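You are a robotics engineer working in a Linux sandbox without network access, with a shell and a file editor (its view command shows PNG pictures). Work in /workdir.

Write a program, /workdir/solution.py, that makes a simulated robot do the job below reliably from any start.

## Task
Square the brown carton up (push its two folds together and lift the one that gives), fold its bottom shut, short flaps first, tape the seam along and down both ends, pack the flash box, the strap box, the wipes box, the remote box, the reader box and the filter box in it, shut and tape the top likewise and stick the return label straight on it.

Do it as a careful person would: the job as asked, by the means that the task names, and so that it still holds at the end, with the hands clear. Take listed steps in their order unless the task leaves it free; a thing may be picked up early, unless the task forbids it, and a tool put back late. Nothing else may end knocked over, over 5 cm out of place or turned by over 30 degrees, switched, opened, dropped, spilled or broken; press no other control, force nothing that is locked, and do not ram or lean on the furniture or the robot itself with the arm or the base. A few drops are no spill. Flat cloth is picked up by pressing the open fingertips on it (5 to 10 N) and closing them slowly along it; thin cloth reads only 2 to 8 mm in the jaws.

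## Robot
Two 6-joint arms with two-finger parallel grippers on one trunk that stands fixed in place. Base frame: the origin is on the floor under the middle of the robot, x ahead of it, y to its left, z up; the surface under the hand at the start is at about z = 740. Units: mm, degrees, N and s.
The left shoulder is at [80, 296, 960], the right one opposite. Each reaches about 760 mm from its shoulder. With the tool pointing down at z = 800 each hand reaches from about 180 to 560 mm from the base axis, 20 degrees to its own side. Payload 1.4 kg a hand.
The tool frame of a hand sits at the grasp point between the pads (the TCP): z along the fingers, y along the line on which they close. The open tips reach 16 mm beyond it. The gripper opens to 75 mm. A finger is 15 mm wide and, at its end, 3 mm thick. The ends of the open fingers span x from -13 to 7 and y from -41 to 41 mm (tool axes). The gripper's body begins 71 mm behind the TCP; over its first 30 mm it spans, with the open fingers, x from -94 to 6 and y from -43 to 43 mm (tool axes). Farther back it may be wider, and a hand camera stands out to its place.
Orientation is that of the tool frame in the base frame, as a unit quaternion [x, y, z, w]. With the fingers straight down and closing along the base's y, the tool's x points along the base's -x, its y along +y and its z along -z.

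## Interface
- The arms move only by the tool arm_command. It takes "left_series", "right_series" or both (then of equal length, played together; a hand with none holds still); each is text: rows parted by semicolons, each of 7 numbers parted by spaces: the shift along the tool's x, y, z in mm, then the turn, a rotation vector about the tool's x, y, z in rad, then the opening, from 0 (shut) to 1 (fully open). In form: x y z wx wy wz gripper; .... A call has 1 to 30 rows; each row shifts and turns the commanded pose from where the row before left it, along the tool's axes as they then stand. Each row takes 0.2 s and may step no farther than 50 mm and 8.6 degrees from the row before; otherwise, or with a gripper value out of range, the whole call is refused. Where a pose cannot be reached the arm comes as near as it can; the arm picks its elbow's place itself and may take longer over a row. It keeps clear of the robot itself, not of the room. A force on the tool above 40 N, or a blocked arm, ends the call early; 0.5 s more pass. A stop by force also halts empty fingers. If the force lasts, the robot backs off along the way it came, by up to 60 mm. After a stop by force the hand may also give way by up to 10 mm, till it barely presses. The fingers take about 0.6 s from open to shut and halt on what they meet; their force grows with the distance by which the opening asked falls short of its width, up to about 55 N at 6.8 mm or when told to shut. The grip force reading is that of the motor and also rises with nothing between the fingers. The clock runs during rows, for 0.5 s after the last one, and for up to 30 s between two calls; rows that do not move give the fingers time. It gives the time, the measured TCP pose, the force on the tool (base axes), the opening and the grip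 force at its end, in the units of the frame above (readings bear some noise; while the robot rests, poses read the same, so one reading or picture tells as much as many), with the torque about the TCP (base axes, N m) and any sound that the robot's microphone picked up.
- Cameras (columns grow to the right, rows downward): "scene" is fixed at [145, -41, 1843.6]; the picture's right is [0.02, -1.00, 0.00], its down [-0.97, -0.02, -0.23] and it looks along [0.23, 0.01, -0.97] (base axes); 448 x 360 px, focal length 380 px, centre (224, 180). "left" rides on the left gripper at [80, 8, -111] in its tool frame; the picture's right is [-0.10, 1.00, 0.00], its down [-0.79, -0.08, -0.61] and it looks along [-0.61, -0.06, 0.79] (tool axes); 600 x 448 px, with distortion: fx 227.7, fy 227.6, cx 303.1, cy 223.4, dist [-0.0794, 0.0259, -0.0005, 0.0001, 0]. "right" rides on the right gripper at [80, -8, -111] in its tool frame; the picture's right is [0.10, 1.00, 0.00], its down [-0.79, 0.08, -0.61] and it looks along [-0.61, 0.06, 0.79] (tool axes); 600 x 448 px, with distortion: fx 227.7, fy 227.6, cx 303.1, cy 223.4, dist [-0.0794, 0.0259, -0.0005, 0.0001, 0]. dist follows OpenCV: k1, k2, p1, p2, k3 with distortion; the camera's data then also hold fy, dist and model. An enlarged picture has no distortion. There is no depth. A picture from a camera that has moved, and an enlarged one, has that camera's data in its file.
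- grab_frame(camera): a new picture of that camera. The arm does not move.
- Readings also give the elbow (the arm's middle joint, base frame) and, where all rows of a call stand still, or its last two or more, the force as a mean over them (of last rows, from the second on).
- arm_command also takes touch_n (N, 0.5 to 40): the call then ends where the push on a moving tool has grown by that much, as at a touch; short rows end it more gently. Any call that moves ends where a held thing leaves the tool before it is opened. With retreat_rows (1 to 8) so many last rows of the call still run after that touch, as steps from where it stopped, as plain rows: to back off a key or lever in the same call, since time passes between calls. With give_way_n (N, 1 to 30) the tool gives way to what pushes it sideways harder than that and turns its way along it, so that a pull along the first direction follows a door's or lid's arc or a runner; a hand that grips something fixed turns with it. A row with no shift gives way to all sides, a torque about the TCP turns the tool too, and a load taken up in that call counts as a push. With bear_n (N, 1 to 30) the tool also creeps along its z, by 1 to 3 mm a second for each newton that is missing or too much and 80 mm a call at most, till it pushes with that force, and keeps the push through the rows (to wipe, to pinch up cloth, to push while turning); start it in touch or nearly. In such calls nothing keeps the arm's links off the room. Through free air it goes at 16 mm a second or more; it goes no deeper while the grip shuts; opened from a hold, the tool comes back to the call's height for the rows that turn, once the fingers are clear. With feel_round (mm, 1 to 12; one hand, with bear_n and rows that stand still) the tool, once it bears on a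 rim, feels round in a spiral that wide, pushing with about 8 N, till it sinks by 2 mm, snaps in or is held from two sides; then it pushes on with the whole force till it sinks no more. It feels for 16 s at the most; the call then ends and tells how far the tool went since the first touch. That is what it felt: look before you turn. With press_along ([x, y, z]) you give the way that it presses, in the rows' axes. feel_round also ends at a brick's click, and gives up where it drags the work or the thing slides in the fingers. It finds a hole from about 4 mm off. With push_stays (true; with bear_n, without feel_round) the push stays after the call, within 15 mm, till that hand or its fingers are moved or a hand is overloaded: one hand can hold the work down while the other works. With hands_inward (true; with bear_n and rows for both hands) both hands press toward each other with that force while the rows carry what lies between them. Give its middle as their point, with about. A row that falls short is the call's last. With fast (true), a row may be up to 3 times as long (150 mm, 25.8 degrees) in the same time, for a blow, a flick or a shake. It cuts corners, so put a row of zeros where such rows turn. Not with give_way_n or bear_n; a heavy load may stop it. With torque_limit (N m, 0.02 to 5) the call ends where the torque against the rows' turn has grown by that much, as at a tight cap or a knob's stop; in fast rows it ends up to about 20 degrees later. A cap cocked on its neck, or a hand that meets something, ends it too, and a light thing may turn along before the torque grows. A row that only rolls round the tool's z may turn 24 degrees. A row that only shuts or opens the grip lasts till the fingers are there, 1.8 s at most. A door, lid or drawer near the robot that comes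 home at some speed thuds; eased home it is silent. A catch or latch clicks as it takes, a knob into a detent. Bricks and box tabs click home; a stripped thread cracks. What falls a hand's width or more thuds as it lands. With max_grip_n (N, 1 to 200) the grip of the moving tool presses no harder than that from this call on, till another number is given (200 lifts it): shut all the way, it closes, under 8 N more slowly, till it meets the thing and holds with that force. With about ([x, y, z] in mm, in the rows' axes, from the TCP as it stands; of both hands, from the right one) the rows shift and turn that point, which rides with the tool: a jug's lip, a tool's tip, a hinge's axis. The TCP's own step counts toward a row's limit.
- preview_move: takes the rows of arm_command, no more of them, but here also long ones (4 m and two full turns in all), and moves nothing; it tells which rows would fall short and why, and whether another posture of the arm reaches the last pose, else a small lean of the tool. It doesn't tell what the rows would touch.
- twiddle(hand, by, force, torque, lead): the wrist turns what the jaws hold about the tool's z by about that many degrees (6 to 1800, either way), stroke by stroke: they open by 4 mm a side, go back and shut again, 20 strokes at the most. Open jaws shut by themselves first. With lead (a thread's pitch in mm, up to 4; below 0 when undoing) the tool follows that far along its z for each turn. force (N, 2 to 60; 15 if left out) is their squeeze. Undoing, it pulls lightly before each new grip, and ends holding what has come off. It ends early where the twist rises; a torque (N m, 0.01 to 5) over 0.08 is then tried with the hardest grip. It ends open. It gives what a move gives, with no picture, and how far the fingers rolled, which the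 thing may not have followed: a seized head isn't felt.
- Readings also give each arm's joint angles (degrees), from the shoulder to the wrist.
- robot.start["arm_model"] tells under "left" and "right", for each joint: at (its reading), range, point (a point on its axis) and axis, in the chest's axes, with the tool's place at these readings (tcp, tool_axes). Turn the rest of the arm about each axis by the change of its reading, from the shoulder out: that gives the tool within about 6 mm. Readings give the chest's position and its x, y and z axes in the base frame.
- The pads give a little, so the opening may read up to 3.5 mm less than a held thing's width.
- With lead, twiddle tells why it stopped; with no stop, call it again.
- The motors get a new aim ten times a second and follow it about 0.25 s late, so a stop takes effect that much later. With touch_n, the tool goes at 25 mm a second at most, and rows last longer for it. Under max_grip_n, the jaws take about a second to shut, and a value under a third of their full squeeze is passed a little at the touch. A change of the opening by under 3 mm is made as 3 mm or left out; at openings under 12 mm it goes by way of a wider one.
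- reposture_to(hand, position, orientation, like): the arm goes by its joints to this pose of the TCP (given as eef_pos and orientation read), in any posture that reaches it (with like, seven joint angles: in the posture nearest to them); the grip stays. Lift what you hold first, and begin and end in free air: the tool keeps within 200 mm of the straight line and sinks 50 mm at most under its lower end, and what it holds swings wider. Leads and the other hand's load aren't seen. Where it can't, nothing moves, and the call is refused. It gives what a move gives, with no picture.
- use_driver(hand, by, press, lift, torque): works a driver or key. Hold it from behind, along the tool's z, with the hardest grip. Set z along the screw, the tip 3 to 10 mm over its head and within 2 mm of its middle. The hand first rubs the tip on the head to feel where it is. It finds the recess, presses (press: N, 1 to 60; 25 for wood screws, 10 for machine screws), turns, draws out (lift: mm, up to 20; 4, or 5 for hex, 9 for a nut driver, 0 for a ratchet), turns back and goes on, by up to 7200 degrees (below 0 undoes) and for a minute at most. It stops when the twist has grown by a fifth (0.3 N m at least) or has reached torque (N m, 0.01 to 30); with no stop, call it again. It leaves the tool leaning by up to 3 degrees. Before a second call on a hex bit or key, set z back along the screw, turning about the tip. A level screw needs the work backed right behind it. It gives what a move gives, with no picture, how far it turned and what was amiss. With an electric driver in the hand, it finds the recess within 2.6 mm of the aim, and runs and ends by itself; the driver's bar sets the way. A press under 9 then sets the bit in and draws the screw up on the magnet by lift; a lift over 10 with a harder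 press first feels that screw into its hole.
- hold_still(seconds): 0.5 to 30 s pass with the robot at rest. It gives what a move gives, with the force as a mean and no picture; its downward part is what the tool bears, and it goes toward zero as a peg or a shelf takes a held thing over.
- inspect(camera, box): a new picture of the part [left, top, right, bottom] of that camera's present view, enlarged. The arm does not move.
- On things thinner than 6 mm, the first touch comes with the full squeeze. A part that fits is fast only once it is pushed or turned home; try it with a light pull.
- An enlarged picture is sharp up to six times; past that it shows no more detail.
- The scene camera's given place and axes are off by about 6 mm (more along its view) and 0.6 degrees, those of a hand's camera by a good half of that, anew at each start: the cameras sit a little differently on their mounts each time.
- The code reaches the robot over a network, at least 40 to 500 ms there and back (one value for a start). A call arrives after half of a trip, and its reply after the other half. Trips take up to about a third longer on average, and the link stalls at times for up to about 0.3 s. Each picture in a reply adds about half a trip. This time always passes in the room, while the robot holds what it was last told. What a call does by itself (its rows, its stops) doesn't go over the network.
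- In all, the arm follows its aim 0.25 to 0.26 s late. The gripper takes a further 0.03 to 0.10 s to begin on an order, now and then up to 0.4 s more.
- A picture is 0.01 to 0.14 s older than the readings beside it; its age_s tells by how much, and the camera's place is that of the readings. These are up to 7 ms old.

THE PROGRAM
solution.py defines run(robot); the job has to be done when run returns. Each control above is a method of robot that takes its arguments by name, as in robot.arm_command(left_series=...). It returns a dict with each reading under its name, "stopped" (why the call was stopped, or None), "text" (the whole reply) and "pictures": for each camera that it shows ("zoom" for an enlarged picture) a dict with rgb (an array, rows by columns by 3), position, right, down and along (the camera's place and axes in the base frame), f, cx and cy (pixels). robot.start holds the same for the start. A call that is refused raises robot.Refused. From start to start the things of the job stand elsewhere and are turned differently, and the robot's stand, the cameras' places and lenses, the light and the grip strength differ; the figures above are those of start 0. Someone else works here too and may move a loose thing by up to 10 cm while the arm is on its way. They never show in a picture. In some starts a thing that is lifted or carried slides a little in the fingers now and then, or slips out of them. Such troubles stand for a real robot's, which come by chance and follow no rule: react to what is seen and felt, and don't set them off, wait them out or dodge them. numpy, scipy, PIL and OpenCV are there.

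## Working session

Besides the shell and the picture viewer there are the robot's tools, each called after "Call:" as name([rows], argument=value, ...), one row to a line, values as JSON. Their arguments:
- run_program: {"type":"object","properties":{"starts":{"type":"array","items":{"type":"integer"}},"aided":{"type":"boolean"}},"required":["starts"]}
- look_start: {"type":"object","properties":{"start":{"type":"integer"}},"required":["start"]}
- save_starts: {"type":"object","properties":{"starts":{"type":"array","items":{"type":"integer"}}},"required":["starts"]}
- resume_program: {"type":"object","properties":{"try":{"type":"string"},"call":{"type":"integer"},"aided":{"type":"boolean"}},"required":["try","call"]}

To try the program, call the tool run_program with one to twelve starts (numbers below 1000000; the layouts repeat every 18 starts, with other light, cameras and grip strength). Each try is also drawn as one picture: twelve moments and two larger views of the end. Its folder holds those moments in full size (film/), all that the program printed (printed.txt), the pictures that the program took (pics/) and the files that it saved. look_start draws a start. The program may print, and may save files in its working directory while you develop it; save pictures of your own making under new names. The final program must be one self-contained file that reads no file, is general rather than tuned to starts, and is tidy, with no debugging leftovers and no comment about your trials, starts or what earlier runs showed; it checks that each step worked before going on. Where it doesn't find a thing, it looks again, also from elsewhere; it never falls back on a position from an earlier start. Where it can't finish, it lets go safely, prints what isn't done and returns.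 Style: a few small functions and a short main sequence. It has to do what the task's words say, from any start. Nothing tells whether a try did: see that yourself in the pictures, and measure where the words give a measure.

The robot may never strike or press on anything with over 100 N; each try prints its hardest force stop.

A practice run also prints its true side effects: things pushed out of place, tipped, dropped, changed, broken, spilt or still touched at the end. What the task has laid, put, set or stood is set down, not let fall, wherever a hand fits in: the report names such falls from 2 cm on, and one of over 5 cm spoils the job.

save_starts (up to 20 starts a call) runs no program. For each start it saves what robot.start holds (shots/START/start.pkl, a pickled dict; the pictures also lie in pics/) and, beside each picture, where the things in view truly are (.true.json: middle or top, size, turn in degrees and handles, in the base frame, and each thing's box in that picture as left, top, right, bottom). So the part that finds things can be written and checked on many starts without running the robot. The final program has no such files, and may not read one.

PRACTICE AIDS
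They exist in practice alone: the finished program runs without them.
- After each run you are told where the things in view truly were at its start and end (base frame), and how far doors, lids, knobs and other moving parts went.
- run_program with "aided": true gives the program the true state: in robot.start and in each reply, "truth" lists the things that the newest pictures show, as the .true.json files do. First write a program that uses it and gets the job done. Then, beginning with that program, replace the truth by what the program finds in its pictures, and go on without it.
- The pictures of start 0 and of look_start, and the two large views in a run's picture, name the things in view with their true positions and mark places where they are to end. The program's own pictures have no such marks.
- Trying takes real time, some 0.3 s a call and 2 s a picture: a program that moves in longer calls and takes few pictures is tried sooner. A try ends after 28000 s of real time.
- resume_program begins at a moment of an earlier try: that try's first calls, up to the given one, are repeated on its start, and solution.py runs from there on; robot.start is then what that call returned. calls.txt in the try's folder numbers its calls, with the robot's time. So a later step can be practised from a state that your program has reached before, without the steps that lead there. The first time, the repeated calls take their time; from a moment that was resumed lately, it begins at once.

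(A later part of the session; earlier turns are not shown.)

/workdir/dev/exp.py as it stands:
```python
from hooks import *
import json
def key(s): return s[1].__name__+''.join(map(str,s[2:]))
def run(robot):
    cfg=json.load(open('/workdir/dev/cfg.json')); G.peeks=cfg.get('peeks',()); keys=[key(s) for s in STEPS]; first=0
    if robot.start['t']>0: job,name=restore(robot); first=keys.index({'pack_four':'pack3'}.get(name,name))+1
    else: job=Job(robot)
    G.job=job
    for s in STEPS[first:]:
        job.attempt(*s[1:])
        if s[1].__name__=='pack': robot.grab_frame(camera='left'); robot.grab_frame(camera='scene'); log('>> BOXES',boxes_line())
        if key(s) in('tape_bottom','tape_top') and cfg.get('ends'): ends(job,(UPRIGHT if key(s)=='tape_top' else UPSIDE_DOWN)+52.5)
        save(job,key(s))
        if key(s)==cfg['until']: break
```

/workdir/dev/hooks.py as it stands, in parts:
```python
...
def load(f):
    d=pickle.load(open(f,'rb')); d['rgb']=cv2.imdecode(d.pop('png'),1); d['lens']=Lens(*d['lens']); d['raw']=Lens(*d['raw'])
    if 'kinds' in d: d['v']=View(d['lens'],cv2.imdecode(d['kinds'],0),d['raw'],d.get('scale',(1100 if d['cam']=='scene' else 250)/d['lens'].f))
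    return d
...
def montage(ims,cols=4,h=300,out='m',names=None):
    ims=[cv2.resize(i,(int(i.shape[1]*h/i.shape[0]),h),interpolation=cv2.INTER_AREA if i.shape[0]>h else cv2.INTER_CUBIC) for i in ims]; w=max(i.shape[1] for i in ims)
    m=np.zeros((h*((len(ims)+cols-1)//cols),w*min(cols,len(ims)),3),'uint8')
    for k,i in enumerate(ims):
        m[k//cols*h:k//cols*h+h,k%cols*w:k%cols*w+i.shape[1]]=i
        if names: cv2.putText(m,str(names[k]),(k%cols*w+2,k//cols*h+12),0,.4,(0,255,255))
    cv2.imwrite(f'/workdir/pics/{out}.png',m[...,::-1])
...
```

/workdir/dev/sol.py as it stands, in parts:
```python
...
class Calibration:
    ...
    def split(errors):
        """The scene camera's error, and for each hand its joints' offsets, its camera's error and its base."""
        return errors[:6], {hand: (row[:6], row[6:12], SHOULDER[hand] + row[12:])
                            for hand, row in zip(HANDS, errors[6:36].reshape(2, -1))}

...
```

Call:
run_program(starts=[57,59,51,20,22,24,25,31], aided=true)

```text
start 57: the program ran to its end; ended at 1594 s after 818 calls; force stops 0; side effects: none; picture: runs/128_start57/film.png
truly, at the start (base frame, mm): flash box middle [448.0, 382.0, 764.0], turned 95.0 degrees; brown carton inside top [455.0, 205.0, 818.0], turned -90.0 degrees; strap box middle [439.0, 472.0, 760.0], turned 95.0 degrees; wipes box middle [652.0, 401.0, 758.0], turned 95.0 degrees; remote box middle [651.0, 492.0, 757.0], turned 95.0 degrees; reader box middle [549.0, 482.0, 755.0], turned 95.0 degrees; filter box middle [552.0, 392.0, 754.0], turned 95.0 degrees; return label middle [574.0, -310.0, 815.0], turned -90.0 degrees; brown carton back bottom flap middle [411.0, 55.0, 751.0], turned to 0.0 degrees (shut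 90.0, open 0.0); brown carton right bottom flap middle [415.0, 20.0, 744.0], turned to -0.0 degrees (shut 90.0, open 0.0); brown carton front bottom flap middle [411.0, 205.0, 742.0], turned to 0.0 degrees (shut 90.0, open 0.0); brown carton back wall middle [500.0, 55.0, 751.0], turned to 178.0 degrees (shut 90.0, open 0.0); brown carton left bottom flap middle [415.0, 240.0, 748.0], turned to 0.0 degrees (shut 90.0, open 0.0); brown carton left wall middle [500.0, 240.0, 748.0], turned to 2.0 degrees (shut 90.0, open 0.0); brown carton back top flap middle [589.0, 55.0, 751.0], turned to 0.0 degrees (shut 90.0, open 0.0); red tape gun middle [525.0, -155.0, 769.0], turned 10.0 degrees
truly, at the end (base frame, mm): brown carton middle [425.0, 134.0, 792.0], turned 11.0 degrees; return label middle [438.0, 30.0, 845.0], turned -78.0 degrees
truly, parts that move: brown carton back bottom flap turns from 90 (shut) to 0 (open) degrees: 0 at the start, -0.6 to 90.3 on the way, 90 at the end; brown carton right bottom flap turns from 90 (shut) to 0 (open) degrees: -0 at the start, -0 to 146.3 on the way, 89.7 at the end; brown carton front bottom flap turns from 90 (shut) to 0 (open) degrees: 0 at the start, -0.3 to 90.4 on the way, 90 at the end; brown carton back wall turns from 90 (shut) to 0 (open) degrees: 178 at the start, 45 to 178 on the way, 91.7 at the end; brown carton left bottom flap turns from 90 (shut) to 0 (open) degrees: 0 at the start, 0 to 145.6 on the way, 89.7 at the end; brown carton left wall turns from 90 (shut) to 0 (open) degrees: 2 at the start, 2 to 113.5 on the way, 88.3 at the end; brown carton back top flap turns from 90 (shut) to 0 (open) degrees: 0 at the start, -0.4 to 90.4 on the way, 90.2 at the end; brown carton left top flap turns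 from 90 (shut) to 0 (open) degrees: 0 at the start, 0 to 109.1 on the way, 89.9 at the end

start 59: the program ran to its end; ended at 1878 s after 963 calls; force stops 1, the hardest at 40 N; side effects: rt label is still touched; picture: runs/128_start59/film.png
truly, at the start (base frame, mm): brown carton middle [319.0, 81.0, 742.0], turned -70.0 degrees; flash box middle [498.0, 368.0, 764.0], turned -90.0 degrees; brown carton inside top [277.0, 66.0, 818.0], turned -70.0 degrees; strap box middle [498.0, 278.0, 760.0], turned -90.0 degrees; wipes box middle [293.0, 369.0, 758.0], turned -90.0 degrees; remote box middle [285.0, 279.0, 757.0], turned -90.0 degrees; reader box middle [388.0, 279.0, 755.0], turned -90.0 degrees; filter box middle [393.0, 369.0, 754.0], turned -90.0 degrees; return label middle [446.0, -467.0, 815.0], turned -104.0 degrees; brown carton back bottom flap middle [285.0, -90.0, 751.0], turned to 0.0 degrees (shut 90.0, open 0.0); brown carton front bottom flap middle [235.0, 51.0, 742.0], turned to 0.0 degrees (shut 90.0, open 0.0); brown carton back wall middle [369.0, -60.0, 751.0], turned to 178.0 degrees (shut 90.0, open 0.0); brown carton left bottom flap middle [227.0, 85.0, 748.0], turned to 0.0 degrees (shut 90.0, open 0.0); brown carton left wall middle [307.0, 114.0, 748.0], turned to 2.0 degrees (shut 90.0, open 0.0); brown carton back top flap middle [453.0, -30.0, 751.0], turned to 0.0 degrees (shut 90.0, open 0.0); loan tray middle [393.0, 325.0, 746.0], turned -90.0 degrees
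truly, at the end (base frame, mm): brown carton middle [374.0, 68.0, 792.0], turned 23.0 degrees; return label middle [5.0, -520.0, 928.0], turned 76.0 degrees
truly, parts that move: brown carton back bottom flap turns from 90 (shut) to 0 (open) degrees: 0 at the start, -1.5 to 90.4 on the way, 90 at the end; brown carton front bottom flap turns from 90 (shut) to 0 (open) degrees: 0 at the start, -1.5 to 90.4 on the way, 90 at the end; brown carton back wall turns from 90 (shut) to 0 (open) degrees: 178 at the start, 45 to 178 on the way, 89.9 at the end; brown carton left bottom flap turns from 90 (shut) to 0 (open) degrees: 0 at the start, 0 to 147.8 on the way, 89.7 at the end; brown carton left wall turns from 90 (shut) to 0 (open) degrees: 2 at the start, 2 to 109.1 on the way, 90.1 at the end; brown carton back top flap turns from 90 (shut) to 0 (open) degrees: 0 at the start, -0.2 to 90.9 on the way, 90.2 at the end; brown carton front top flap turns from 90 (shut) to 0 (open) degrees: 0 at the start, -3 to 90.3 on the way, 90.3 at the end; brown carton left top flap turns from 90 (shut) to 0 (open) degrees: 0 at the start, 0 to 109.1 on the way, 90 at the end

start 51: the program ran to its end; ended at 1634 s after 948 calls; force stops 2, the hardest at 48 N; side effects: rt label is still touched; picture: runs/128_start51/film.png
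truly, at the start (base frame, mm): brown carton middle [391.0, 107.0, 742.0], turned -99.0 degrees; flash box middle [488.0, 411.0, 764.0], turned -93.0 degrees; brown carton inside top [347.0, 114.0, 818.0], turned -99.0 degrees; strap box middle [484.0, 321.0, 760.0], turned -93.0 degrees; wipes box middle [283.0, 421.0, 758.0], turned -93.0 degrees; remote box middle [271.0, 331.0, 757.0], turned -93.0 degrees; reader box middle [374.0, 326.0, 755.0], turned -93.0 degrees; filter box middle [383.0, 416.0, 754.0], turned -93.0 degrees; return label middle [363.0, -450.0, 815.0], turned -80.0 degrees; brown carton back bottom flap middle [281.0, -28.0, 751.0], turned to 0.0 degrees (shut 90.0, open 0.0); loan tray middle [381.0, 372.0, 746.0], turned -93.0 degrees; brown carton front bottom flap middle [303.0, 121.0, 742.0], turned to 0.0 degrees (shut 90.0, open 0.0); brown carton back wall middle [368.0, -41.0, 751.0], turned to 178.0 degrees (shut 90.0, open 0.0); brown carton left bottom flap middle [312.0, 155.0, 748.0], turned to 0.0 degrees (shut 90.0, open 0.0); brown carton left wall middle [396.0, 142.0, 748.0], turned to 2.0 degrees (shut 90.0, open 0.0); brown carton back top flap middle [456.0, -54.0, 751.0], turned to 0.0 degrees (shut 90.0, open 0.0)
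truly, at the end (base frame, mm): brown carton middle [387.0, 92.0, 792.0], turned 23.0 degrees; return label middle [3.0, -520.0, 922.0], turned 75.0 degrees; label feeder middle [390.0, -446.0, 777.0], turned -81.0 degrees
truly, parts that move: brown carton back bottom flap turns from 90 (shut) to 0 (open) degrees: 0 at the start, 0 to 90.3 on the way, 90 at the end; brown carton front bottom flap turns from 90 (shut) to 0 (open) degrees: 0 at the start, 0 to 90.4 on the way, 90 at the end; brown carton back wall turns from 90 (shut) to 0 (open) degrees: 178 at the start, 45 to 178 on the way, 91.8 at the end; brown carton left bottom flap turns from 90 (shut) to 0 (open) degrees: 0 at the start, 0 to 146.9 on the way, 89.7 at the end; brown carton left wall turns from 90 (shut) to 0 (open) degrees: 2 at the start, 2 to 110 on the way, 88.2 at the end; brown carton back top flap turns from 90 (shut) to 0 (open) degrees: 0 at the start, -1.5 to 90.5 on the way, 90 at the end; brown carton front top flap turns from 90 (shut) to 0 (open) degrees: 0 at the start, -3.6 to 90.3 on the way, 89.6 at the end; brown carton left top flap turns from 90 (shut) to 0 (open) degrees: 0 at the start, 0 to 109.1 on the way, 89.7 at the end

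start 20: the program ran to its end; ended at 1562 s after 830 calls; force stops 0; side effects: none; picture: runs/128_start20/film.png
truly, at the start (base frame, mm): brown carton middle [422.0, 66.0, 742.0], turned -112.0 degrees; flash box middle [509.0, 360.0, 764.0], turned -89.0 degrees; brown carton inside top [381.0, 83.0, 818.0], turned -112.0 degrees; strap box middle [511.0, 270.0, 760.0], turned -89.0 degrees; wipes box middle [304.0, 356.0, 758.0], turned -89.0 degrees; remote box middle [298.0, 266.0, 757.0], turned -89.0 degrees; reader box middle [401.0, 268.0, 755.0], turned -89.0 degrees; filter box middle [404.0, 358.0, 754.0], turned -89.0 degrees; return label middle [491.0, -486.0, 815.0], turned -99.0 degrees; brown carton back bottom flap middle [283.0, -39.0, 751.0], turned to 0.0 degrees (shut 90.0, open 0.0); loan tray middle [405.0, 314.0, 746.0], turned -89.0 degrees; brown carton back wall middle [365.0, -73.0, 751.0], turned to 178.0 degrees (shut 90.0, open 0.0); brown carton left bottom flap middle [357.0, 131.0, 748.0], turned to 0.0 degrees (shut 90.0, open 0.0); brown carton front bottom flap middle [340.0, 100.0, 742.0], turned to 0.0 degrees (shut 90.0, open 0.0); brown carton left wall middle [435.0, 98.0, 748.0], turned to 2.0 degrees (shut 90.0, open 0.0); brown carton back top flap middle [447.0, -107.0, 751.0], turned to 0.0 degrees (shut 90.0, open 0.0)
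truly, at the end (base frame, mm): brown carton middle [369.0, 66.0, 792.0], turned 22.0 degrees; return label middle [397.0, -34.0, 845.0], turned -68.0 degrees; loan tray middle [405.0, 314.0, 746.0], turned -89.0 degrees; red tape gun middle [396.0, -302.0, 769.0], turned 17.0 degrees; label feeder middle [517.0, -490.0, 777.0], turned -99.0 degrees
truly, parts that move: brown carton back bottom flap turns from 90 (shut) to 0 (open) degrees: 0 at the start, -1.5 to 90.4 on the way, 90 at the end; brown carton back wall turns from 90 (shut) to 0 (open) degrees: 178 at the start, 45 to 178 on the way, 90.1 at the end; brown carton left bottom flap turns from 90 (shut) to 0 (open) degrees: 0 at the start, 0 to 141.8 on the way, 89.7 at the end; brown carton front bottom flap turns from 90 (shut) to 0 (open) degrees: 0 at the start, -1.5 to 90.4 on the way, 90 at the end; brown carton left wall turns from 90 (shut) to 0 (open) degrees: 2 at the start, 2 to 110.8 on the way, 89.9 at the end; brown carton back top flap turns from 90 (shut) to 0 (open) degrees: 0 at the start, -0.4 to 90.9 on the way, 90.1 at the end; brown carton front top flap turns from 90 (shut) to 0 (open) degrees: 0 at the start, -2.6 to 90.3 on the way, 90.2 at the end; brown carton left top flap turns from 90 (shut) to 0 (open) degrees: 0 at the start, -0.9 to 109.1 on the way, 89.8 at the end

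start 22: the program ran to its end; ended at 1552 s after 806 calls; force stops 0; side effects: none; picture: runs/128_start22/film.png
truly, at the start (base frame, mm): brown carton middle [455.0, 44.0, 742.0], turned -73.0 degrees; flash box middle [601.0, 347.0, 764.0], turned -86.0 degrees; brown carton inside top [413.0, 31.0, 818.0], turned -73.0 degrees; strap box middle [607.0, 257.0, 760.0], turned -86.0 degrees; wipes box middle [396.0, 333.0, 758.0], turned -86.0 degrees; remote box middle [394.0, 243.0, 757.0], turned -86.0 degrees; reader box middle [497.0, 250.0, 755.0], turned -86.0 degrees; filter box middle [496.0, 340.0, 754.0], turned -86.0 degrees; return label middle [566.0, -476.0, 815.0], turned -99.0 degrees; loan tray middle [499.0, 296.0, 746.0], turned -86.0 degrees; brown carton front bottom flap middle [370.0, 18.0, 742.0], turned to 0.0 degrees (shut 90.0, open 0.0); brown carton left bottom flap middle [364.0, 52.0, 748.0], turned to 0.0 degrees (shut 90.0, open 0.0); brown carton back bottom flap middle [415.0, -125.0, 751.0], turned to 0.0 degrees (shut 90.0, open 0.0); brown carton left wall middle [445.0, 78.0, 748.0], turned to 2.0 degrees (shut 90.0, open 0.0); brown carton left top flap middle [526.0, 103.0, 748.0], turned to 0.0 degrees (shut 90.0, open 0.0); brown carton back wall middle [500.0, -99.0, 751.0], turned to 178.0 degrees (shut 90.0, open 0.0)
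truly, at the end (base frame, mm): brown carton middle [424.0, 69.0, 792.0], turned 19.0 degrees; return label middle [451.0, -32.0, 845.0], turned -70.0 degrees; loan tray middle [499.0, 296.0, 746.0], turned -86.0 degrees
truly, parts that move: brown carton front bottom flap turns from 90 (shut) to 0 (open) degrees: 0 at the start, -1.5 to 90.4 on the way, 90 at the end; brown carton left bottom flap turns from 90 (shut) to 0 (open) degrees: 0 at the start, 0 to 144 on the way, 89.7 at the end; brown carton back bottom flap turns from 90 (shut) to 0 (open) degrees: 0 at the start, -1.5 to 90.3 on the way, 90 at the end; brown carton left wall turns from 90 (shut) to 0 (open) degrees: 2 at the start, 2 to 111.4 on the way, 88.4 at the end; brown carton left top flap turns from 90 (shut) to 0 (open) degrees: 0 at the start, 0 to 109.1 on the way, 89.9 at the end; brown carton back wall turns from 90 (shut) to 0 (open) degrees: 178 at the start, 45 to 178 on the way, 91.6 at the end; brown carton front top flap turns from 90 (shut) to 0 (open) degrees: 0 at the start, -1 to 90.3 on the way, 90.2 at the end; brown carton back top flap turns from 90 (shut) to 0 (open) degrees: 0 at the start, -1.5 to 90.4 on the way, 90.2 at the end

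start 24: the program ran to its end; ended at 1197 s after 544 calls; force stops 0; side effects: rt flash is still touched; picture: runs/128_start24/film.png
truly, at the start (base frame, mm): brown carton middle [424.0, -20.0, 742.0], turned -99.0 degrees; flash box middle [603.0, 273.0, 764.0], turned -94.0 degrees; brown carton inside top [380.0, -13.0, 818.0], turned -99.0 degrees; strap box middle [597.0, 183.0, 760.0], turned -94.0 degrees; wipes box middle [398.0, 287.0, 758.0], turned -94.0 degrees; remote box middle [384.0, 197.0, 757.0], turned -94.0 degrees; reader box middle [487.0, 190.0, 755.0], turned -94.0 degrees; filter box middle [498.0, 280.0, 754.0], turned -94.0 degrees; return label middle [549.0, -546.0, 815.0], turned -94.0 degrees; brown carton back bottom flap middle [312.0, -154.0, 751.0], turned to 0.0 degrees (shut 90.0, open 0.0); brown carton front bottom flap middle [337.0, -6.0, 742.0], turned to 0.0 degrees (shut 90.0, open 0.0); brown carton back wall middle [400.0, -168.0, 751.0], turned to 178.0 degrees (shut 90.0, open 0.0); brown carton left bottom flap middle [346.0, 28.0, 748.0], turned to 0.0 degrees (shut 90.0, open 0.0); brown carton left wall middle [430.0, 14.0, 748.0], turned to 2.0 degrees (shut 90.0, open 0.0); loan tray middle [495.0, 236.0, 746.0], turned -94.0 degrees; brown carton back top flap middle [488.0, -183.0, 751.0], turned to 0.0 degrees (shut 90.0, open 0.0)
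truly, at the end (base frame, mm): brown carton middle [428.0, -118.0, 792.0], turned 176.0 degrees; flash box middle [457.0, -36.0, 965.0], turned -93.0 degrees; brown carton inside top [434.0, -41.0, 748.0], turned 176.0 degrees; strap box middle [597.0, 183.0, 760.0], turned -94.0 degrees; wipes box middle [398.0, 287.0, 758.0], turned -94.0 degrees; remote box middle [384.0, 197.0, 757.0], turned -94.0 degrees; reader box middle [487.0, 190.0, 755.0], turned -94.0 degrees; filter box middle [498.0, 280.0, 754.0], turned -94.0 degrees; return label middle [549.0, -546.0, 815.0], turned -94.0 degrees; brown carton back top flap middle [434.0, 36.0, 881.0], turned to 0.2 degrees (shut 90.0, open 0.0); brown carton front top flap middle [428.0, -117.0, 881.0], turned to 1.2 degrees (shut 90.0, open 0.0); brown carton left top flap middle [543.0, -49.0, 877.0], turned to -1.0 degrees (shut 90.0, open 0.0); brown carton right top flap middle [335.0, -34.0, 874.0], turned to 24.3 degrees (shut 90.0, open 0.0); brown carton back wall middle [434.0, 36.0, 792.0], turned to 92.3 degrees (shut 90.0, open 0.0); brown carton left wall middle [543.0, -49.0, 792.0], turned to 87.7 degrees (shut 90.0, open 0.0); brown carton right wall middle [319.0, -33.0, 792.0], turned to 87.7 degrees (shut 90.0, open 0.0)
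truly, parts that move: brown carton back bottom flap turns from 90 (shut) to 0 (open) degrees: 0 at the start, 0 to 90.4 on the way, 90.2 at the end; brown carton front bottom flap turns from 90 (shut) to 0 (open) degrees: 0 at the start, 0 to 90.4 on the way, 90.1 at the end; brown carton back wall turns from 90 (shut) to 0 (open) degrees: 178 at the start, 45 to 178 on the way, 92.3 at the end; brown carton left bottom flap turns from 90 (shut) to 0 (open) degrees: 0 at the start, 0 to 146.4 on the way, 89.9 at the end; brown carton left wall turns from 90 (shut) to 0 (open) degrees: 2 at the start, 2 to 107 on the way, 87.7 at the end; brown carton back top flap turns from 90 (shut) to 0 (open) degrees: 0 at the start, -0.4 to 2.5 on the way, 0.2 at the end; brown carton front top flap turns from 90 (shut) to 0 (open) degrees: 0 at the start, -1 to 2.1 on the way, 1.2 at the end; brown carton left top flap turns from 90 (shut) to 0 (open) degrees: 0 at the start, -1 to 0 on the way, -1 at the end

start 25: the program ran to its end; ended at 1098 s after 549 calls; force stops 1, the hardest at 40 N; side effects: none; picture: runs/128_start25/film.png
truly, at the start (base frame, mm): brown carton middle [409.0, 137.0, 742.0], turned -89.0 degrees; flash box middle [541.0, 483.0, 764.0], turned -76.0 degrees; brown carton inside top [365.0, 136.0, 818.0], turned -89.0 degrees; strap box middle [563.0, 396.0, 760.0], turned -76.0 degrees; wipes box middle [342.0, 433.0, 758.0], turned -76.0 degrees; remote box middle [356.0, 344.0, 757.0], turned -76.0 degrees; reader box middle [456.0, 369.0, 755.0], turned -76.0 degrees; filter box middle [439.0, 458.0, 754.0], turned -76.0 degrees; return label middle [541.0, -407.0, 815.0], turned -89.0 degrees; brown carton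 back bottom flap middle [324.0, -15.0, 751.0], turned to 0.0 degrees (shut 90.0, open 0.0); brown carton back wall middle [413.0, -13.0, 751.0], turned to 178.0 degrees (shut 90.0, open 0.0); brown carton front bottom flap middle [321.0, 135.0, 742.0], turned to 0.0 degrees (shut 90.0, open 0.0); brown carton left bottom flap middle [324.0, 170.0, 748.0], turned to 0.0 degrees (shut 90.0, open 0.0); loan tray middle [450.0, 415.0, 746.0], turned -76.0 degrees; brown carton left wall middle [409.0, 172.0, 748.0], turned to 2.0 degrees (shut 90.0, open 0.0); brown carton back top flap middle [502.0, -11.0, 751.0], turned to 0.0 degrees (shut 90.0, open 0.0)
truly, at the end (base frame, mm): brown carton middle [258.0, 28.0, 866.0], turned -29.0 degrees; flash box middle [541.0, 483.0, 764.0], turned -76.0 degrees; brown carton inside top [295.0, 95.0, 911.0], turned -29.0 degrees; strap box middle [563.0, 396.0, 760.0], turned -76.0 degrees; wipes box middle [342.0, 433.0, 758.0], turned -76.0 degrees; remote box middle [356.0, 344.0, 757.0], turned -76.0 degrees; reader box middle [456.0, 369.0, 755.0], turned -76.0 degrees; filter box middle [439.0, 458.0, 754.0], turned -76.0 degrees; return label middle [541.0, -407.0, 815.0], turned -89.0 degrees; brown carton left bottom flap middle [229.0, 134.0, 913.0], turned to 89.7 degrees (shut 90.0, open 0.0); brown carton right bottom flap middle [356.0, 59.0, 913.0], turned to 89.7 degrees (shut 90.0, open 0.0); brown carton back bottom flap middle [309.0, 132.0, 918.0], turned to 89.3 degrees (shut 90.0, open 0.0); brown carton front bottom flap middle [276.0, 61.0, 917.0], turned to 90.0 degrees (shut 90.0, open 0.0); brown carton left wall middle [195.0, 152.0, 866.0], turned to 92.4 degrees (shut 90.0, open 0.0); brown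 carton right wall middle [390.0, 42.0, 866.0], turned to 92.4 degrees (shut 90.0, open 0.0); brown carton back wall middle [327.0, 165.0, 866.0], turned to 87.6 degrees (shut 90.0, open 0.0)
truly, parts that move: brown carton back bottom flap turns from 90 (shut) to 0 (open) degrees: 0 at the start, -1.5 to 90.3 on the way, 89.3 at the end; brown carton back wall turns from 90 (shut) to 0 (open) degrees: 178 at the start, 45 to 178 on the way, 87.6 at the end; brown carton front bottom flap turns from 90 (shut) to 0 (open) degrees: 0 at the start, -1.5 to 90.4 on the way, 90 at the end; brown carton left bottom flap turns from 90 (shut) to 0 (open) degrees: 0 at the start, 0 to 142 on the way, 89.7 at the end; brown carton left wall turns from 90 (shut) to 0 (open) degrees: 2 at the start, 2 to 111.2 on the way, 92.4 at the end; brown carton back top flap turns from 90 (shut) to 0 (open) degrees: 0 at the start, -1.9 to 1.3 on the way, 0.5 at the end; brown carton front top flap turns from 90 (shut) to 0 (open) degrees: 0 at the start, -3.1 to 0.7 on the way, 0.4 at the end; brown carton left top flap turns from 90 (shut) to 0 (open) degrees: 0 at the start, 0 to 0 on the way, -0 at the end

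start 31: the program ran to its end; ended at 2084 s after 1023 calls; force stops 0; side effects: none; picture: runs/128_start31/film.png
truly, at the start (base frame, mm): brown carton middle [394.0, 127.0, 742.0], turned -93.0 degrees; flash box middle [515.0, 416.0, 764.0], turned -91.0 degrees; brown carton inside top [350.0, 129.0, 818.0], turned -93.0 degrees; strap box middle [514.0, 326.0, 760.0], turned -91.0 degrees; wipes box middle [310.0, 419.0, 758.0], turned -91.0 degrees; remote box middle [301.0, 329.0, 757.0], turned -91.0 degrees; reader box middle [404.0, 328.0, 755.0], turned -91.0 degrees; filter box middle [410.0, 418.0, 754.0], turned -91.0 degrees; return label middle [513.0, -462.0, 815.0], turned -56.0 degrees; brown carton back bottom flap middle [297.0, -18.0, 751.0], turned to 0.0 degrees (shut 90.0, open 0.0); brown carton back wall middle [386.0, -23.0, 751.0], turned to 178.0 degrees (shut 90.0, open 0.0); brown carton front bottom flap middle [305.0, 132.0, 742.0], turned to 0.0 degrees (shut 90.0, open 0.0); loan tray middle [409.0, 374.0, 746.0], turned -91.0 degrees; brown carton left bottom flap middle [311.0, 167.0, 748.0], turned to 0.0 degrees (shut 90.0, open 0.0); brown carton back top flap middle [474.0, -28.0, 751.0], turned to 0.0 degrees (shut 90.0, open 0.0); brown carton left wall middle [396.0, 162.0, 748.0], turned to 2.0 degrees (shut 90.0, open 0.0)
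truly, at the end (base frame, mm): brown carton middle [385.0, 97.0, 792.0], turned 22.0 degrees; return label middle [409.0, 1.0, 845.0], turned -56.0 degrees; loan tray middle [410.0, 374.0, 746.0], turned -91.0 degrees; red tape gun middle [411.0, -252.0, 769.0], turned 8.0 degrees; label feeder middle [534.0, -448.0, 777.0], turned -56.0 degrees
truly, parts that move: brown carton back bottom flap turns from 90 (shut) to 0 (open) degrees: 0 at the start, 0 to 90.3 on the way, 90 at the end; brown carton back wall turns from 90 (shut) to 0 (open) degrees: 178 at the start, 45 to 178 on the way, 90.7 at the end; brown carton front bottom flap turns from 90 (shut) to 0 (open) degrees: 0 at the start, 0 to 90.4 on the way, 90 at the end; brown carton left bottom flap turns from 90 (shut) to 0 (open) degrees: 0 at the start, 0 to 144.5 on the way, 89.7 at the end; brown carton back top flap turns from 90 (shut) to 0 (open) degrees: 0 at the start, -0.5 to 90.5 on the way, 90.1 at the end; brown carton left wall turns from 90 (shut) to 0 (open) degrees: 2 at the start, 2 to 107 on the way, 89.3 at the end; brown carton front top flap turns from 90 (shut) to 0 (open) degrees: 0 at the start, -1.2 to 90.3 on the way, 90.2 at the end; brown carton left top flap turns from 90 (shut) to 0 (open) degrees: 0 at the start, 0 to 109 on the way, 89.8 at the end
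```

```bash
cd /workdir; N=10 W=150 tools/sm 128
```

```text
== 128_start20 last: stick_label call 830 t=1561.6 cpu 97 wall 1379 | 1.14 rej 7
== 128_start22 last: stick_label call 806 t=1551.9 cpu 101 wall 1316 | 1.06 rej 9
 after pack0: MOVED@418 strap box [606. 355. 3.] [586.8 259.5 3.2]
== 128_start24 last: flip_again call 421 t=950.3 cpu 59 wall 703 | 0.92 rej 6
 after turn_gun: FAIL do:1507 < square:1702 < attempt:1909 a hand was stopped
 after flip_again: FAIL do:1507 < pack:1828 < attempt:1909 a hand was stopped
 after flip_again: FAIL do:1507 < pack:1828 < attempt:1909 a hand was stopped
 after flip_again: FAIL pack:1832 < attempt:1909 the flash box does not go down
 after flip_again: EXC failed:144 < pack:1832 < attempt:1909 hooks.Enough: the flash box does not go down
== 128_start25 last: shut_bottom call 306 t=606.7 cpu 49 wall 432 | 1.03 rej 18
 after turn_gun: FAIL do:1507 < square:1702 < attempt:1909 a hand was stopped
 after shut_bottom: FAIL do:1507 < seal:1774 < tape_bottom:1879 < attempt:1909 a hand was stopped
 after shut_bottom: FAIL do:1507 < seal:1774 < tape_bottom:1879 < attempt:1909 a hand was stopped
 after shut_bottom: #498 t=990.4 tape_bottom/seal/travel r p[510.7 -153. 1006.4] e[0. -0. 0.] F[0.2 0.3 -0.5] w0.0 stopped in row 20 (right hand): the
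 after shut_bottom: FAIL travel:468 < seal:1771 < tape_bottom:1879 < attempt:1909 the right arm was stopped on its way
 after shut_bottom: LIMIT approach/hover/travel right -65 [61.9 108.4 -44.7 131.8 5.2 -16.7]
 after shut_bottom: #549 t=1097.6 approach/hover/travel r p[367.5 94.5 934.2] e[-0. -0. -0.] F[0.1 0.2 0.4] w60.0 stopped in row 16 (right hand): the 
 after shut_bottom: EXC failed:144 < travel:468 < hover:1523 < approach:1536 < take:1552 < seal:1769 < tape_bottom:1879 < attempt:1909 hooks.Enough: t
== 128_start31 last: take_label call 984 t=1994.8 cpu 128 wall 1787 | 0.93 rej 41
 after pack0: MOVED@425 strap box [525. 383. 5.] [504.8 324.8 -1. ]
 after shut_top: FAIL approach:1547 < take:1552 < seal:1769 < tape_top:1900 < attempt:1909 the tape gun cannot be reached
 after take_label: FAIL stick_label:1864 < attempt:1909 the label is not straight on the carton
 after take_label: FAIL stick_label:1864 < attempt:1909 the label is not straight on the carton
 after take_label: FAIL stick_label:1864 < attempt:1909 the label is not straight on the carton
 after take_label: EXC failed:144 < stick_label:1864 < attempt:1909 hooks.Enough: the label is not straight on the carton
== 128_start51 last: return_gun call 785 t=1389.5 cpu 94 wall 1207 | 1.06 rej 14
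 after tape_top: #751 t=1337.2 shift/tip l p[358.5 107.8 820.9] e[-0. 0. 0.] F[0.6 -0.3 0.1] w0.0 stopped in row 14 (left hand): the arm was blocked (
 after tape_top: #751 t=1337.2 shift/tip r p[432.3 -48.8 817. ] e[-0. -0. 0.] F[0.5 0.5 0.8] w0.0 stopped in row 14 (left hand): the arm was blocked (
 after return_gun: #792 t=1402.2 take_label/approach r p[293.5 -464.6 810.5] e[0. 0. 0.] F[1.1 0.5 -0.2] w33.9 stopped in row 12 (right hand): the for
 after return_gun: #807 t=1419.2 take_label r p[295.9 -471.6 817.8] e[0. 0. -0.] F[-0.4 -0.4 0. ] w0.0 stopped in row 1 (right hand): the force on the
 after return_gun: FAIL do:1507 < take_label:1846 < attempt:1909 a hand was stopped
 after return_gun: #820 t=1441.9 take_label/approach r p[297.5 -460.8 810.2] e[-0. -0. 0.] F[0.2 0.3 0.4] w33.9 stopped in row 12 (right hand): the fo
 after return_gun: #831 t=1455.2 take_label/approach r p[292.5 -462.2 809.8] e[0. 0. 0.] F[-0.6 -0.9 0.4] w33.9 stopped in row 12 (right hand): the fo
 after return_gun: #842 t=1468.1 take_label/approach r p[281.7 -461.4 810.2] e[-0. 0. -0.] F[-1. 1.5 0.8] w33.9 stopped in row 11 (right hand): the fo
 after return_gun: #853 t=1480.8 take_label/approach r p[279.9 -463.3 809.7] e[-0. 0. 0.] F[-0.1 0.7 -0.2] w33.9 stopped in row 11 (right hand): the f
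 after return_gun: FAIL take_label:1848 < attempt:1909 the label is still on its feeder
== 128_start57 last: stick_label call 818 t=1594.3 cpu 102 wall 1376 | 0.94 rej 16
== 128_start59 last: return_gun call 826 t=1577.4 cpu 107 wall 1321 | 0.96 rej 35
 after turn_gun: #173 t=281.2 square/approach l p[360.4 167.9 745.5] e[-0. -0. -0.] F[0. -0.2 -0.1] w0.0 stopped in row 11 (left hand): the force on t
 after turn_gun: #173 t=281.2 square/approach r p[391.2 -213.5 757.8] e[-0. -0. 0.] F[-0.1 -1. 0.5] w35.0 stopped in row 11 (left hand): the force on 
 after turn_gun: #188 t=300.8 square/approach l p[361.4 165.3 746.7] e[-0. 0. -0.] F[0.2 0.3 0. ] w0.0 stopped in row 12 (left hand): the force on the
 after turn_gun: #188 t=300.8 square/approach r p[389.7 -212.8 757.6] e[0. 0. 0.] F[-0.3 -1.3 1.1] w34.9 stopped in row 12 (left hand): the force on t
 after return_gun: #837 t=1594.5 take_label r p[414.5 -463.2 832.1] e[0. 0. -0.] F[0.4 0.1 0.9] w0.2 stopped in row 1 (right hand): the force on the t
 after return_gun: FAIL do:1507 < take_label:1846 < attempt:1909 a hand was stopped
 after return_gun: FAIL find:1030 < approach:1531 < take_label:1846 < attempt:1909 the label feeder is not to be seen
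 after return_gun: FAIL find:1030 < approach:1531 < take_label:1846 < attempt:1909 the label feeder is not to be seen
 after return_gun: EXC failed:144 < find:1030 < approach:1531 < take_label:1846 < attempt:1909 hooks.Enough: the label feeder is not to be seen
```

```bash
cd /workdir; W=200 tools/ll 59 '=== return_gun' 22; echo; W=200 tools/ll 51 '=== return_gun' 20
```

```text
=== return_gun call 826 t=1577.4 cpu 107 wall 1321
@827 take_label/approach/find label feeder [439.5 -468.9 -14.5] off[-6.5 -1.9 -0.5]
@831 take_label/approach/find label feeder [440 -468.4 -13.8] off[-6 -1.4 0.2]
#832 t=1585.6 take_label/approach r p[363.8 -447.9 886.6] e[1.6 0.2 -0.9] F[0.6 -0.8 -0.2] w34.0 
#833 t=1590.7 take_label/approach r p[396.3 -456.4 806.1] e[0.1 0.1 -1.3] F[-0.7 -0.8 1.1] w34.0 
#837 t=1594.5 take_label r p[414.5 -463.2 832.1] e[0 0 -0] F[0.4 0.1 0.9] w0.2 stopped in row 1 (right hand): the force on the tool passed its limit 
FAIL do:1507 < take_label:1846 < attempt:1909 a hand was stopped
>> bbf=90 btf=90 ltf=90 lw=90 in[404 -3 748] 23.0
?843 take_label/approach/find label feeder rejected [440 -478.4 -11.8] ['0.98/0.69']
?844 approach/find/seek label feeder rejected [440 -474.4 -13.8] ['0.95/0.69']
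?848 approach/find/seek label feeder rejected [440.5 -482.4 -11.5] ['0.94/0.70']
?851 approach/find/seek label feeder rejected [439 -468.9 -13.2] ['0.96/0.67', '0.97/0.34']
?854 approach/find/seek label feeder rejected [407 -682.6 252] ['0.94/0.75', '0.90/0.72']
?857 approach/find/seek label feeder rejected [438.8 -465.1 -16] ['0.94/0.64', '0.95/0.63']
?865 approach/find/seek label feeder rejected [658.9 165.2 -27] ['0.82/0.10']
?868 approach/find/seek label feeder rejected [634.8 13.3 -6] ['0.93/0.26']
?878 approach/find/seek label feeder rejected [760 -110.6 12.2] ['0.76/0.06']
FAIL find:1030 < approach:1531 < take_label:1846 < attempt:1909 the label feeder is not to be seen
>> btf=90 ftf=90 lbf=90 ltf=90 lw=90 in[404 -3 748] 23.0
?884 take_label/approach/find label feeder rejected [441 -476.4 -13.8] ['0.98/0.68']
?885 approach/find/seek label feeder rejected [441 -480.4 -12.8] ['0.95/0.70']
?889 approach/find/seek label feeder rejected [440 -474.4 -13.8] ['0.95/0.69']

=== return_gun call 785 t=1389.5 cpu 94 wall 1207
@786 take_label/approach/find label feeder [353.3 -449.5 9.8] off[-9.7 0.5 -0.2]
@790 take_label/approach/find label feeder [353.8 -450 9.8] off[-9.2 0 -0.2]
#791 t=1397.4 take_label/approach r p[269.7 -466.1 884.4] e[-1.4 -0.7 -0.5] F[-0.6 -0.5 -0.8] w33.9 
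#792 t=1402.2 take_label/approach r p[293.5 -464.6 810.5] e[0 0 0] F[1.1 0.5 -0.2] w33.9 stopped in row 12 (right hand): the force on the tool changed by as mu 
#793 t=1404.1 take_label/approach r p[273.2 -465.9 881.5] e[2.1 -0.5 -3.4] F[0.6 -0.6 -0.2] w33.9 
@796 take_label/approach/find label feeder [353.8 -449.5 9.5] off[-9.2 0.5 -0.5]
@801 take_label/approach/find label feeder [353.8 -450 9.8] off[-9.2 0 -0.2]
#802 t=1410.8 take_label/approach r p[270.8 -467 884.9] e[-0.2 -1.6 0] F[0.9 0 -0.3] w33.9 
#803 t=1415.7 take_label/approach r p[303.8 -461.6 810] e[-1.8 -2.2 5.2] F[-2.7 0.8 3.1] w33.9 
#807 t=1419.2 take_label r p[295.9 -471.6 817.8] e[0 0 -0] F[-0.4 -0.4 0] w0.0 stopped in row 1 (right hand): the force on the tool passed its limit 
FAIL do:1507 < take_label:1846 < attempt:1909 a hand was stopped
>> lw=88 in[417 21 748] 23.0
#809 t=1420.2 recover r p[296.8 -470.4 817.5] e[0.8 1.2 -0.4] F[0.8 -1 -0.6] w10.1 
#810 t=1422.8 recover r p[287.1 -465.5 945.7] e[1.7 1.6 -4.3] F[0.1 -0.7 -0.7] w10.1 
@814 take_label/approach/find label feeder [354.3 -449 9.5] off[-9.7 1 0.5]
@818 take_label/approach/find label feeder [354.3 -449.5 9.2] off[-9.7 0.5 0.2]
#819 t=1436.9 take_label/approach r p[271.2 -464.2 883.1] e[-0.3 -0 -1.7] F[0.2 -0.1 0.3] w33.9 
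#820 t=1441.9 take_label/approach r p[297.5 -460.8 810.2] e[-0 -0 0] F[0.2 0.3 0.4] w33.9 stopped in row 12 (right hand): the force on the tool changed by as mu 
#821 t=1443.8 take_label/approach r p[271.3 -464.2 883.2] e[-0.2 -0.1 -1.6] F[1.9 0.8 -0.3] w33.9 
```

```bash
cd /workdir; for s in 20 22 57 31; do W=200 tools/ll $s '=== return_gun' 14 | grep -E 'take_label|feeder' | tail -7; echo; done; W=200 tools/ll 30 '=== return_gun' 14 | grep -E 'take_label|feeder'| tail -7
```

```text
@790 take_label/approach/find label feeder [493.6 -485 -8.5] off[2.6 1 0.5]
@794 take_label/approach/find label feeder [493.6 -486 -8.5] off[2.6 0 0.5]
#795 t=1470.4 take_label/approach r p[419.2 -471.7 891.8] e[1.6 0.8 0.1] F[-0.1 -0.9 0.9] w34.0 
#796 t=1475.3 take_label/approach r p[454.3 -476.5 814] e[2.2 1.2 2.3] F[-0.3 -0.7 0.3] w34.0 
#800 t=1478.3 take_label r p[457.4 -477.1 820.5] e[5.3 0.6 8.8] F[-0.7 -0.9 2.8] w0.3 
#801 t=1483.3 take_label r p[442.7 -475.6 947.8] e[0.5 0.6 -4] F[-0.1 -0.1 -2.2] w0.3 
=== take_label call 802 t=1484.4 cpu 95 wall 1308

@767 take_label/approach/find label feeder [547.8 -478.2 -9] off[-18.2 -2.2 0]
@771 take_label/approach/find label feeder [548.3 -478.7 -9.2] off[-17.7 -2.7 -0.2]
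#772 t=1460.5 take_label/approach r p[474.8 -462.9 888.9] e[1.8 1.5 -3.9] F[0.2 0.3 0.6] w34.0 
#773 t=1465.5 take_label/approach r p[509.4 -468.6 810.6] e[1.8 1.5 -2.3] F[-0.7 0.1 0.9] w34.0 
#777 t=1469.0 take_label r p[512.6 -469 823.4] e[5.1 1 10.5] F[-2.9 1.6 3.1] w0.2 
#778 t=1473.9 take_label r p[498.1 -468.5 944.8] e[0.4 -0.1 -8] F[0.2 0.1 -0.7] w0.2 
=== take_label call 779 t=1475.1 cpu 99 wall 1256

@780 take_label/approach/find label feeder [571.2 -314.9 -0.2] off[-2.8 -4.9 -0.2]
@784 take_label/approach/find label feeder [571.2 -314.9 -0.8] off[-2.8 -4.9 -0.8]
#785 t=1505.3 take_label/approach r p[496.3 -313 891.4] e[1.7 -1.1 -1.5] F[0 0.2 0] w34.0 
#786 t=1510.2 take_label/approach r p[529.2 -308.8 812] e[-0.4 3.6 -0.9] F[-0.4 -0.3 -0.3] w34.0 
#790 t=1513.4 take_label r p[533.7 -310.4 823.1] e[4.1 2 10.3] F[-3.1 -0.8 3.7] w0.3 
#791 t=1518.4 take_label r p[517.4 -310.6 945.9] e[-2.2 1.6 -6.9] F[0.4 -0.2 -0.9] w0.3 
=== take_label call 792 t=1519.6 cpu 100 wall 1312

@972 take_label/approach/find label feeder [502.4 -466.7 34.2] off[-10.6 -4.7 0.2]
@976 take_label/approach/find label feeder [502.9 -466.7 34] off[-10.1 -4.7 0]
#977 t=1979.3 take_label/approach r p[434.9 -519.1 898.8] e[-7.6 -5.1 3.7] F[-1.1 0.3 0.8] w33.9 
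#978 t=1984.5 take_label/approach r p[464.4 -497.3 817.3] e[-7.1 -3 2.2] F[-1 0.5 0.6] w33.9 
#982 t=1988.4 take_label r p[466.2 -498.8 824.1] e[-5.3 -4.5 9] F[-0.3 0.1 -0.1] w0.4 
#983 t=1993.5 take_label r p[456.2 -502.8 954.6] e[-7 -2.8 -0.5] F[-0.2 0.4 -0.2] w0.4 
=== take_label call 984 t=1994.8 cpu 128 wall 1787

@795 take_label/approach/find label feeder [547.3 -483.1 -20.5] off[-1.7 -6.1 0.5]
@799 take_label/approach/find label feeder [547.8 -483.6 -20.8] off[-1.2 -6.6 0.2]
#800 t=1552.6 take_label/approach r p[477 -457.2 895.5] e[0.1 -2.7 2.7] F[-0.2 0.9 0.4] w34.0 
#801 t=1557.7 take_label/approach r p[510.3 -468 816.2] e[0.7 -1.1 3.4] F[-1.1 0.6 0.5] w34.0 
#805 t=1561.2 take_label r p[511.9 -468.9 821.9] e[2.3 -2 9.1] F[-1.5 0.6 2.7] w0.2 
#806 t=1566.2 take_label r p[499.3 -465.2 950.7] e[-0.9 -1.8 -2.1] F[-2.5 0.5 0] w0.2 
=== take_label call 807 t=1567.4 cpu 104 wall 1520
```

```bash
cd /workdir; cat > /tmp/v.py <<'E'
from hooks import *
import sys
ims=[];names=[]
for a in sys.argv[1:]:
    run,st,ns=a.split(':')
    for n in ns.split(','):
        for f in glob.glob(f'/workdir/runs/{int(run):03d}_start{st}/p{int(n):04d}_*.pkl'):
            d=load(f); ims.append(d['rgb']); names.append(f"{st} {n} {d['cam']}")
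montage(ims,int(os.environ.get('C',4)),int(os.environ.get('H',300)),names=names)
E
cat > tools/v <<'E'
#!/bin/bash
# v RUN:START:n,n,... : montage of the program's pictures -> pics/m.png
cd /workdir/dev; PYTHONPATH=.:$PYTHONPATH python3 /tmp/v.py "$@"
E
chmod +x tools/v; cp /tmp/v.py tools/v.py; ls runs/128_start59/p08[2-4]*.pkl | xargs -n1 basename | xargs;  ls runs/128_start51/p0[78][901]*.pkl | xargs -n1 basename | xargs; Q=1 W=200 tools/ll 59 '=== return_gun' 6 | grep '^#'; Q=1 W=200 tools/ll 51 '=== return_gun' 6 | grep '^#'; tools/v 128:59:831,835,836,843 128:51:790,805,806,814
```

```text
p0825_scene.pkl p0827_scene.pkl p0830_scene.pkl p0831_right.pkl p0835_scene.pkl p0836_right.pkl p0843_scene.pkl p0844_scene.pkl p0848_scene.pkl
p0700_scene.pkl p0701_right.pkl p0718_scene.pkl p0719_right.pkl p0790_right.pkl p0795_scene.pkl p0796_right.pkl p0800_scene.pkl p0801_right.pkl p0805_scene.pkl p0806_right.pkl p0814_scene.pkl p0817_scene.pkl p0818_right.pkl p0890_right.pkl p0895_scene.pkl p0896_right.pkl
#832 t=1585.6 take_label/approach r p[363.8 -447.9 886.6] e[1.6 0.2 -0.9] F[0.6 -0.8 -0.2] w34.0 q[-20 -13 152 -2 -3 -91] 
#833 t=1590.7 take_label/approach r p[396.3 -456.4 806.1] e[0.1 0.1 -1.3] F[-0.7 -0.8 1.1] w34.0 q[-19 15 152 -30 -2 -90] 
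#837 t=1594.5 take_label r p[414.5 -463.2 832.1] e[0 0 -0] F[0.4 0.1 0.9] w0.2 q[-19 13 151 -33 -2 -92] stopped in row 1 (right hand): the force on the tool passed its limit 
#791 t=1397.4 take_label/approach r p[269.7 -466.1 884.4] e[-1.4 -0.7 -0.5] F[-0.6 -0.5 -0.8] w33.9 q[-36 -23 148 29 -10 -109] 
#792 t=1402.2 take_label/approach r p[293.5 -464.6 810.5] e[0 0 0] F[1.1 0.5 -0.2] w33.9 q[-31 -4 156 1 -8 -105] stopped in row 12 (right hand): the force on the tool changed by as mu 
#793 t=1404.1 take_label/approach r p[273.2 -465.9 881.5] e[2.1 -0.5 -3.4] F[0.6 -0.6 -0.2] w33.9 q[-35 -22 149 28 -9 -108] 
```

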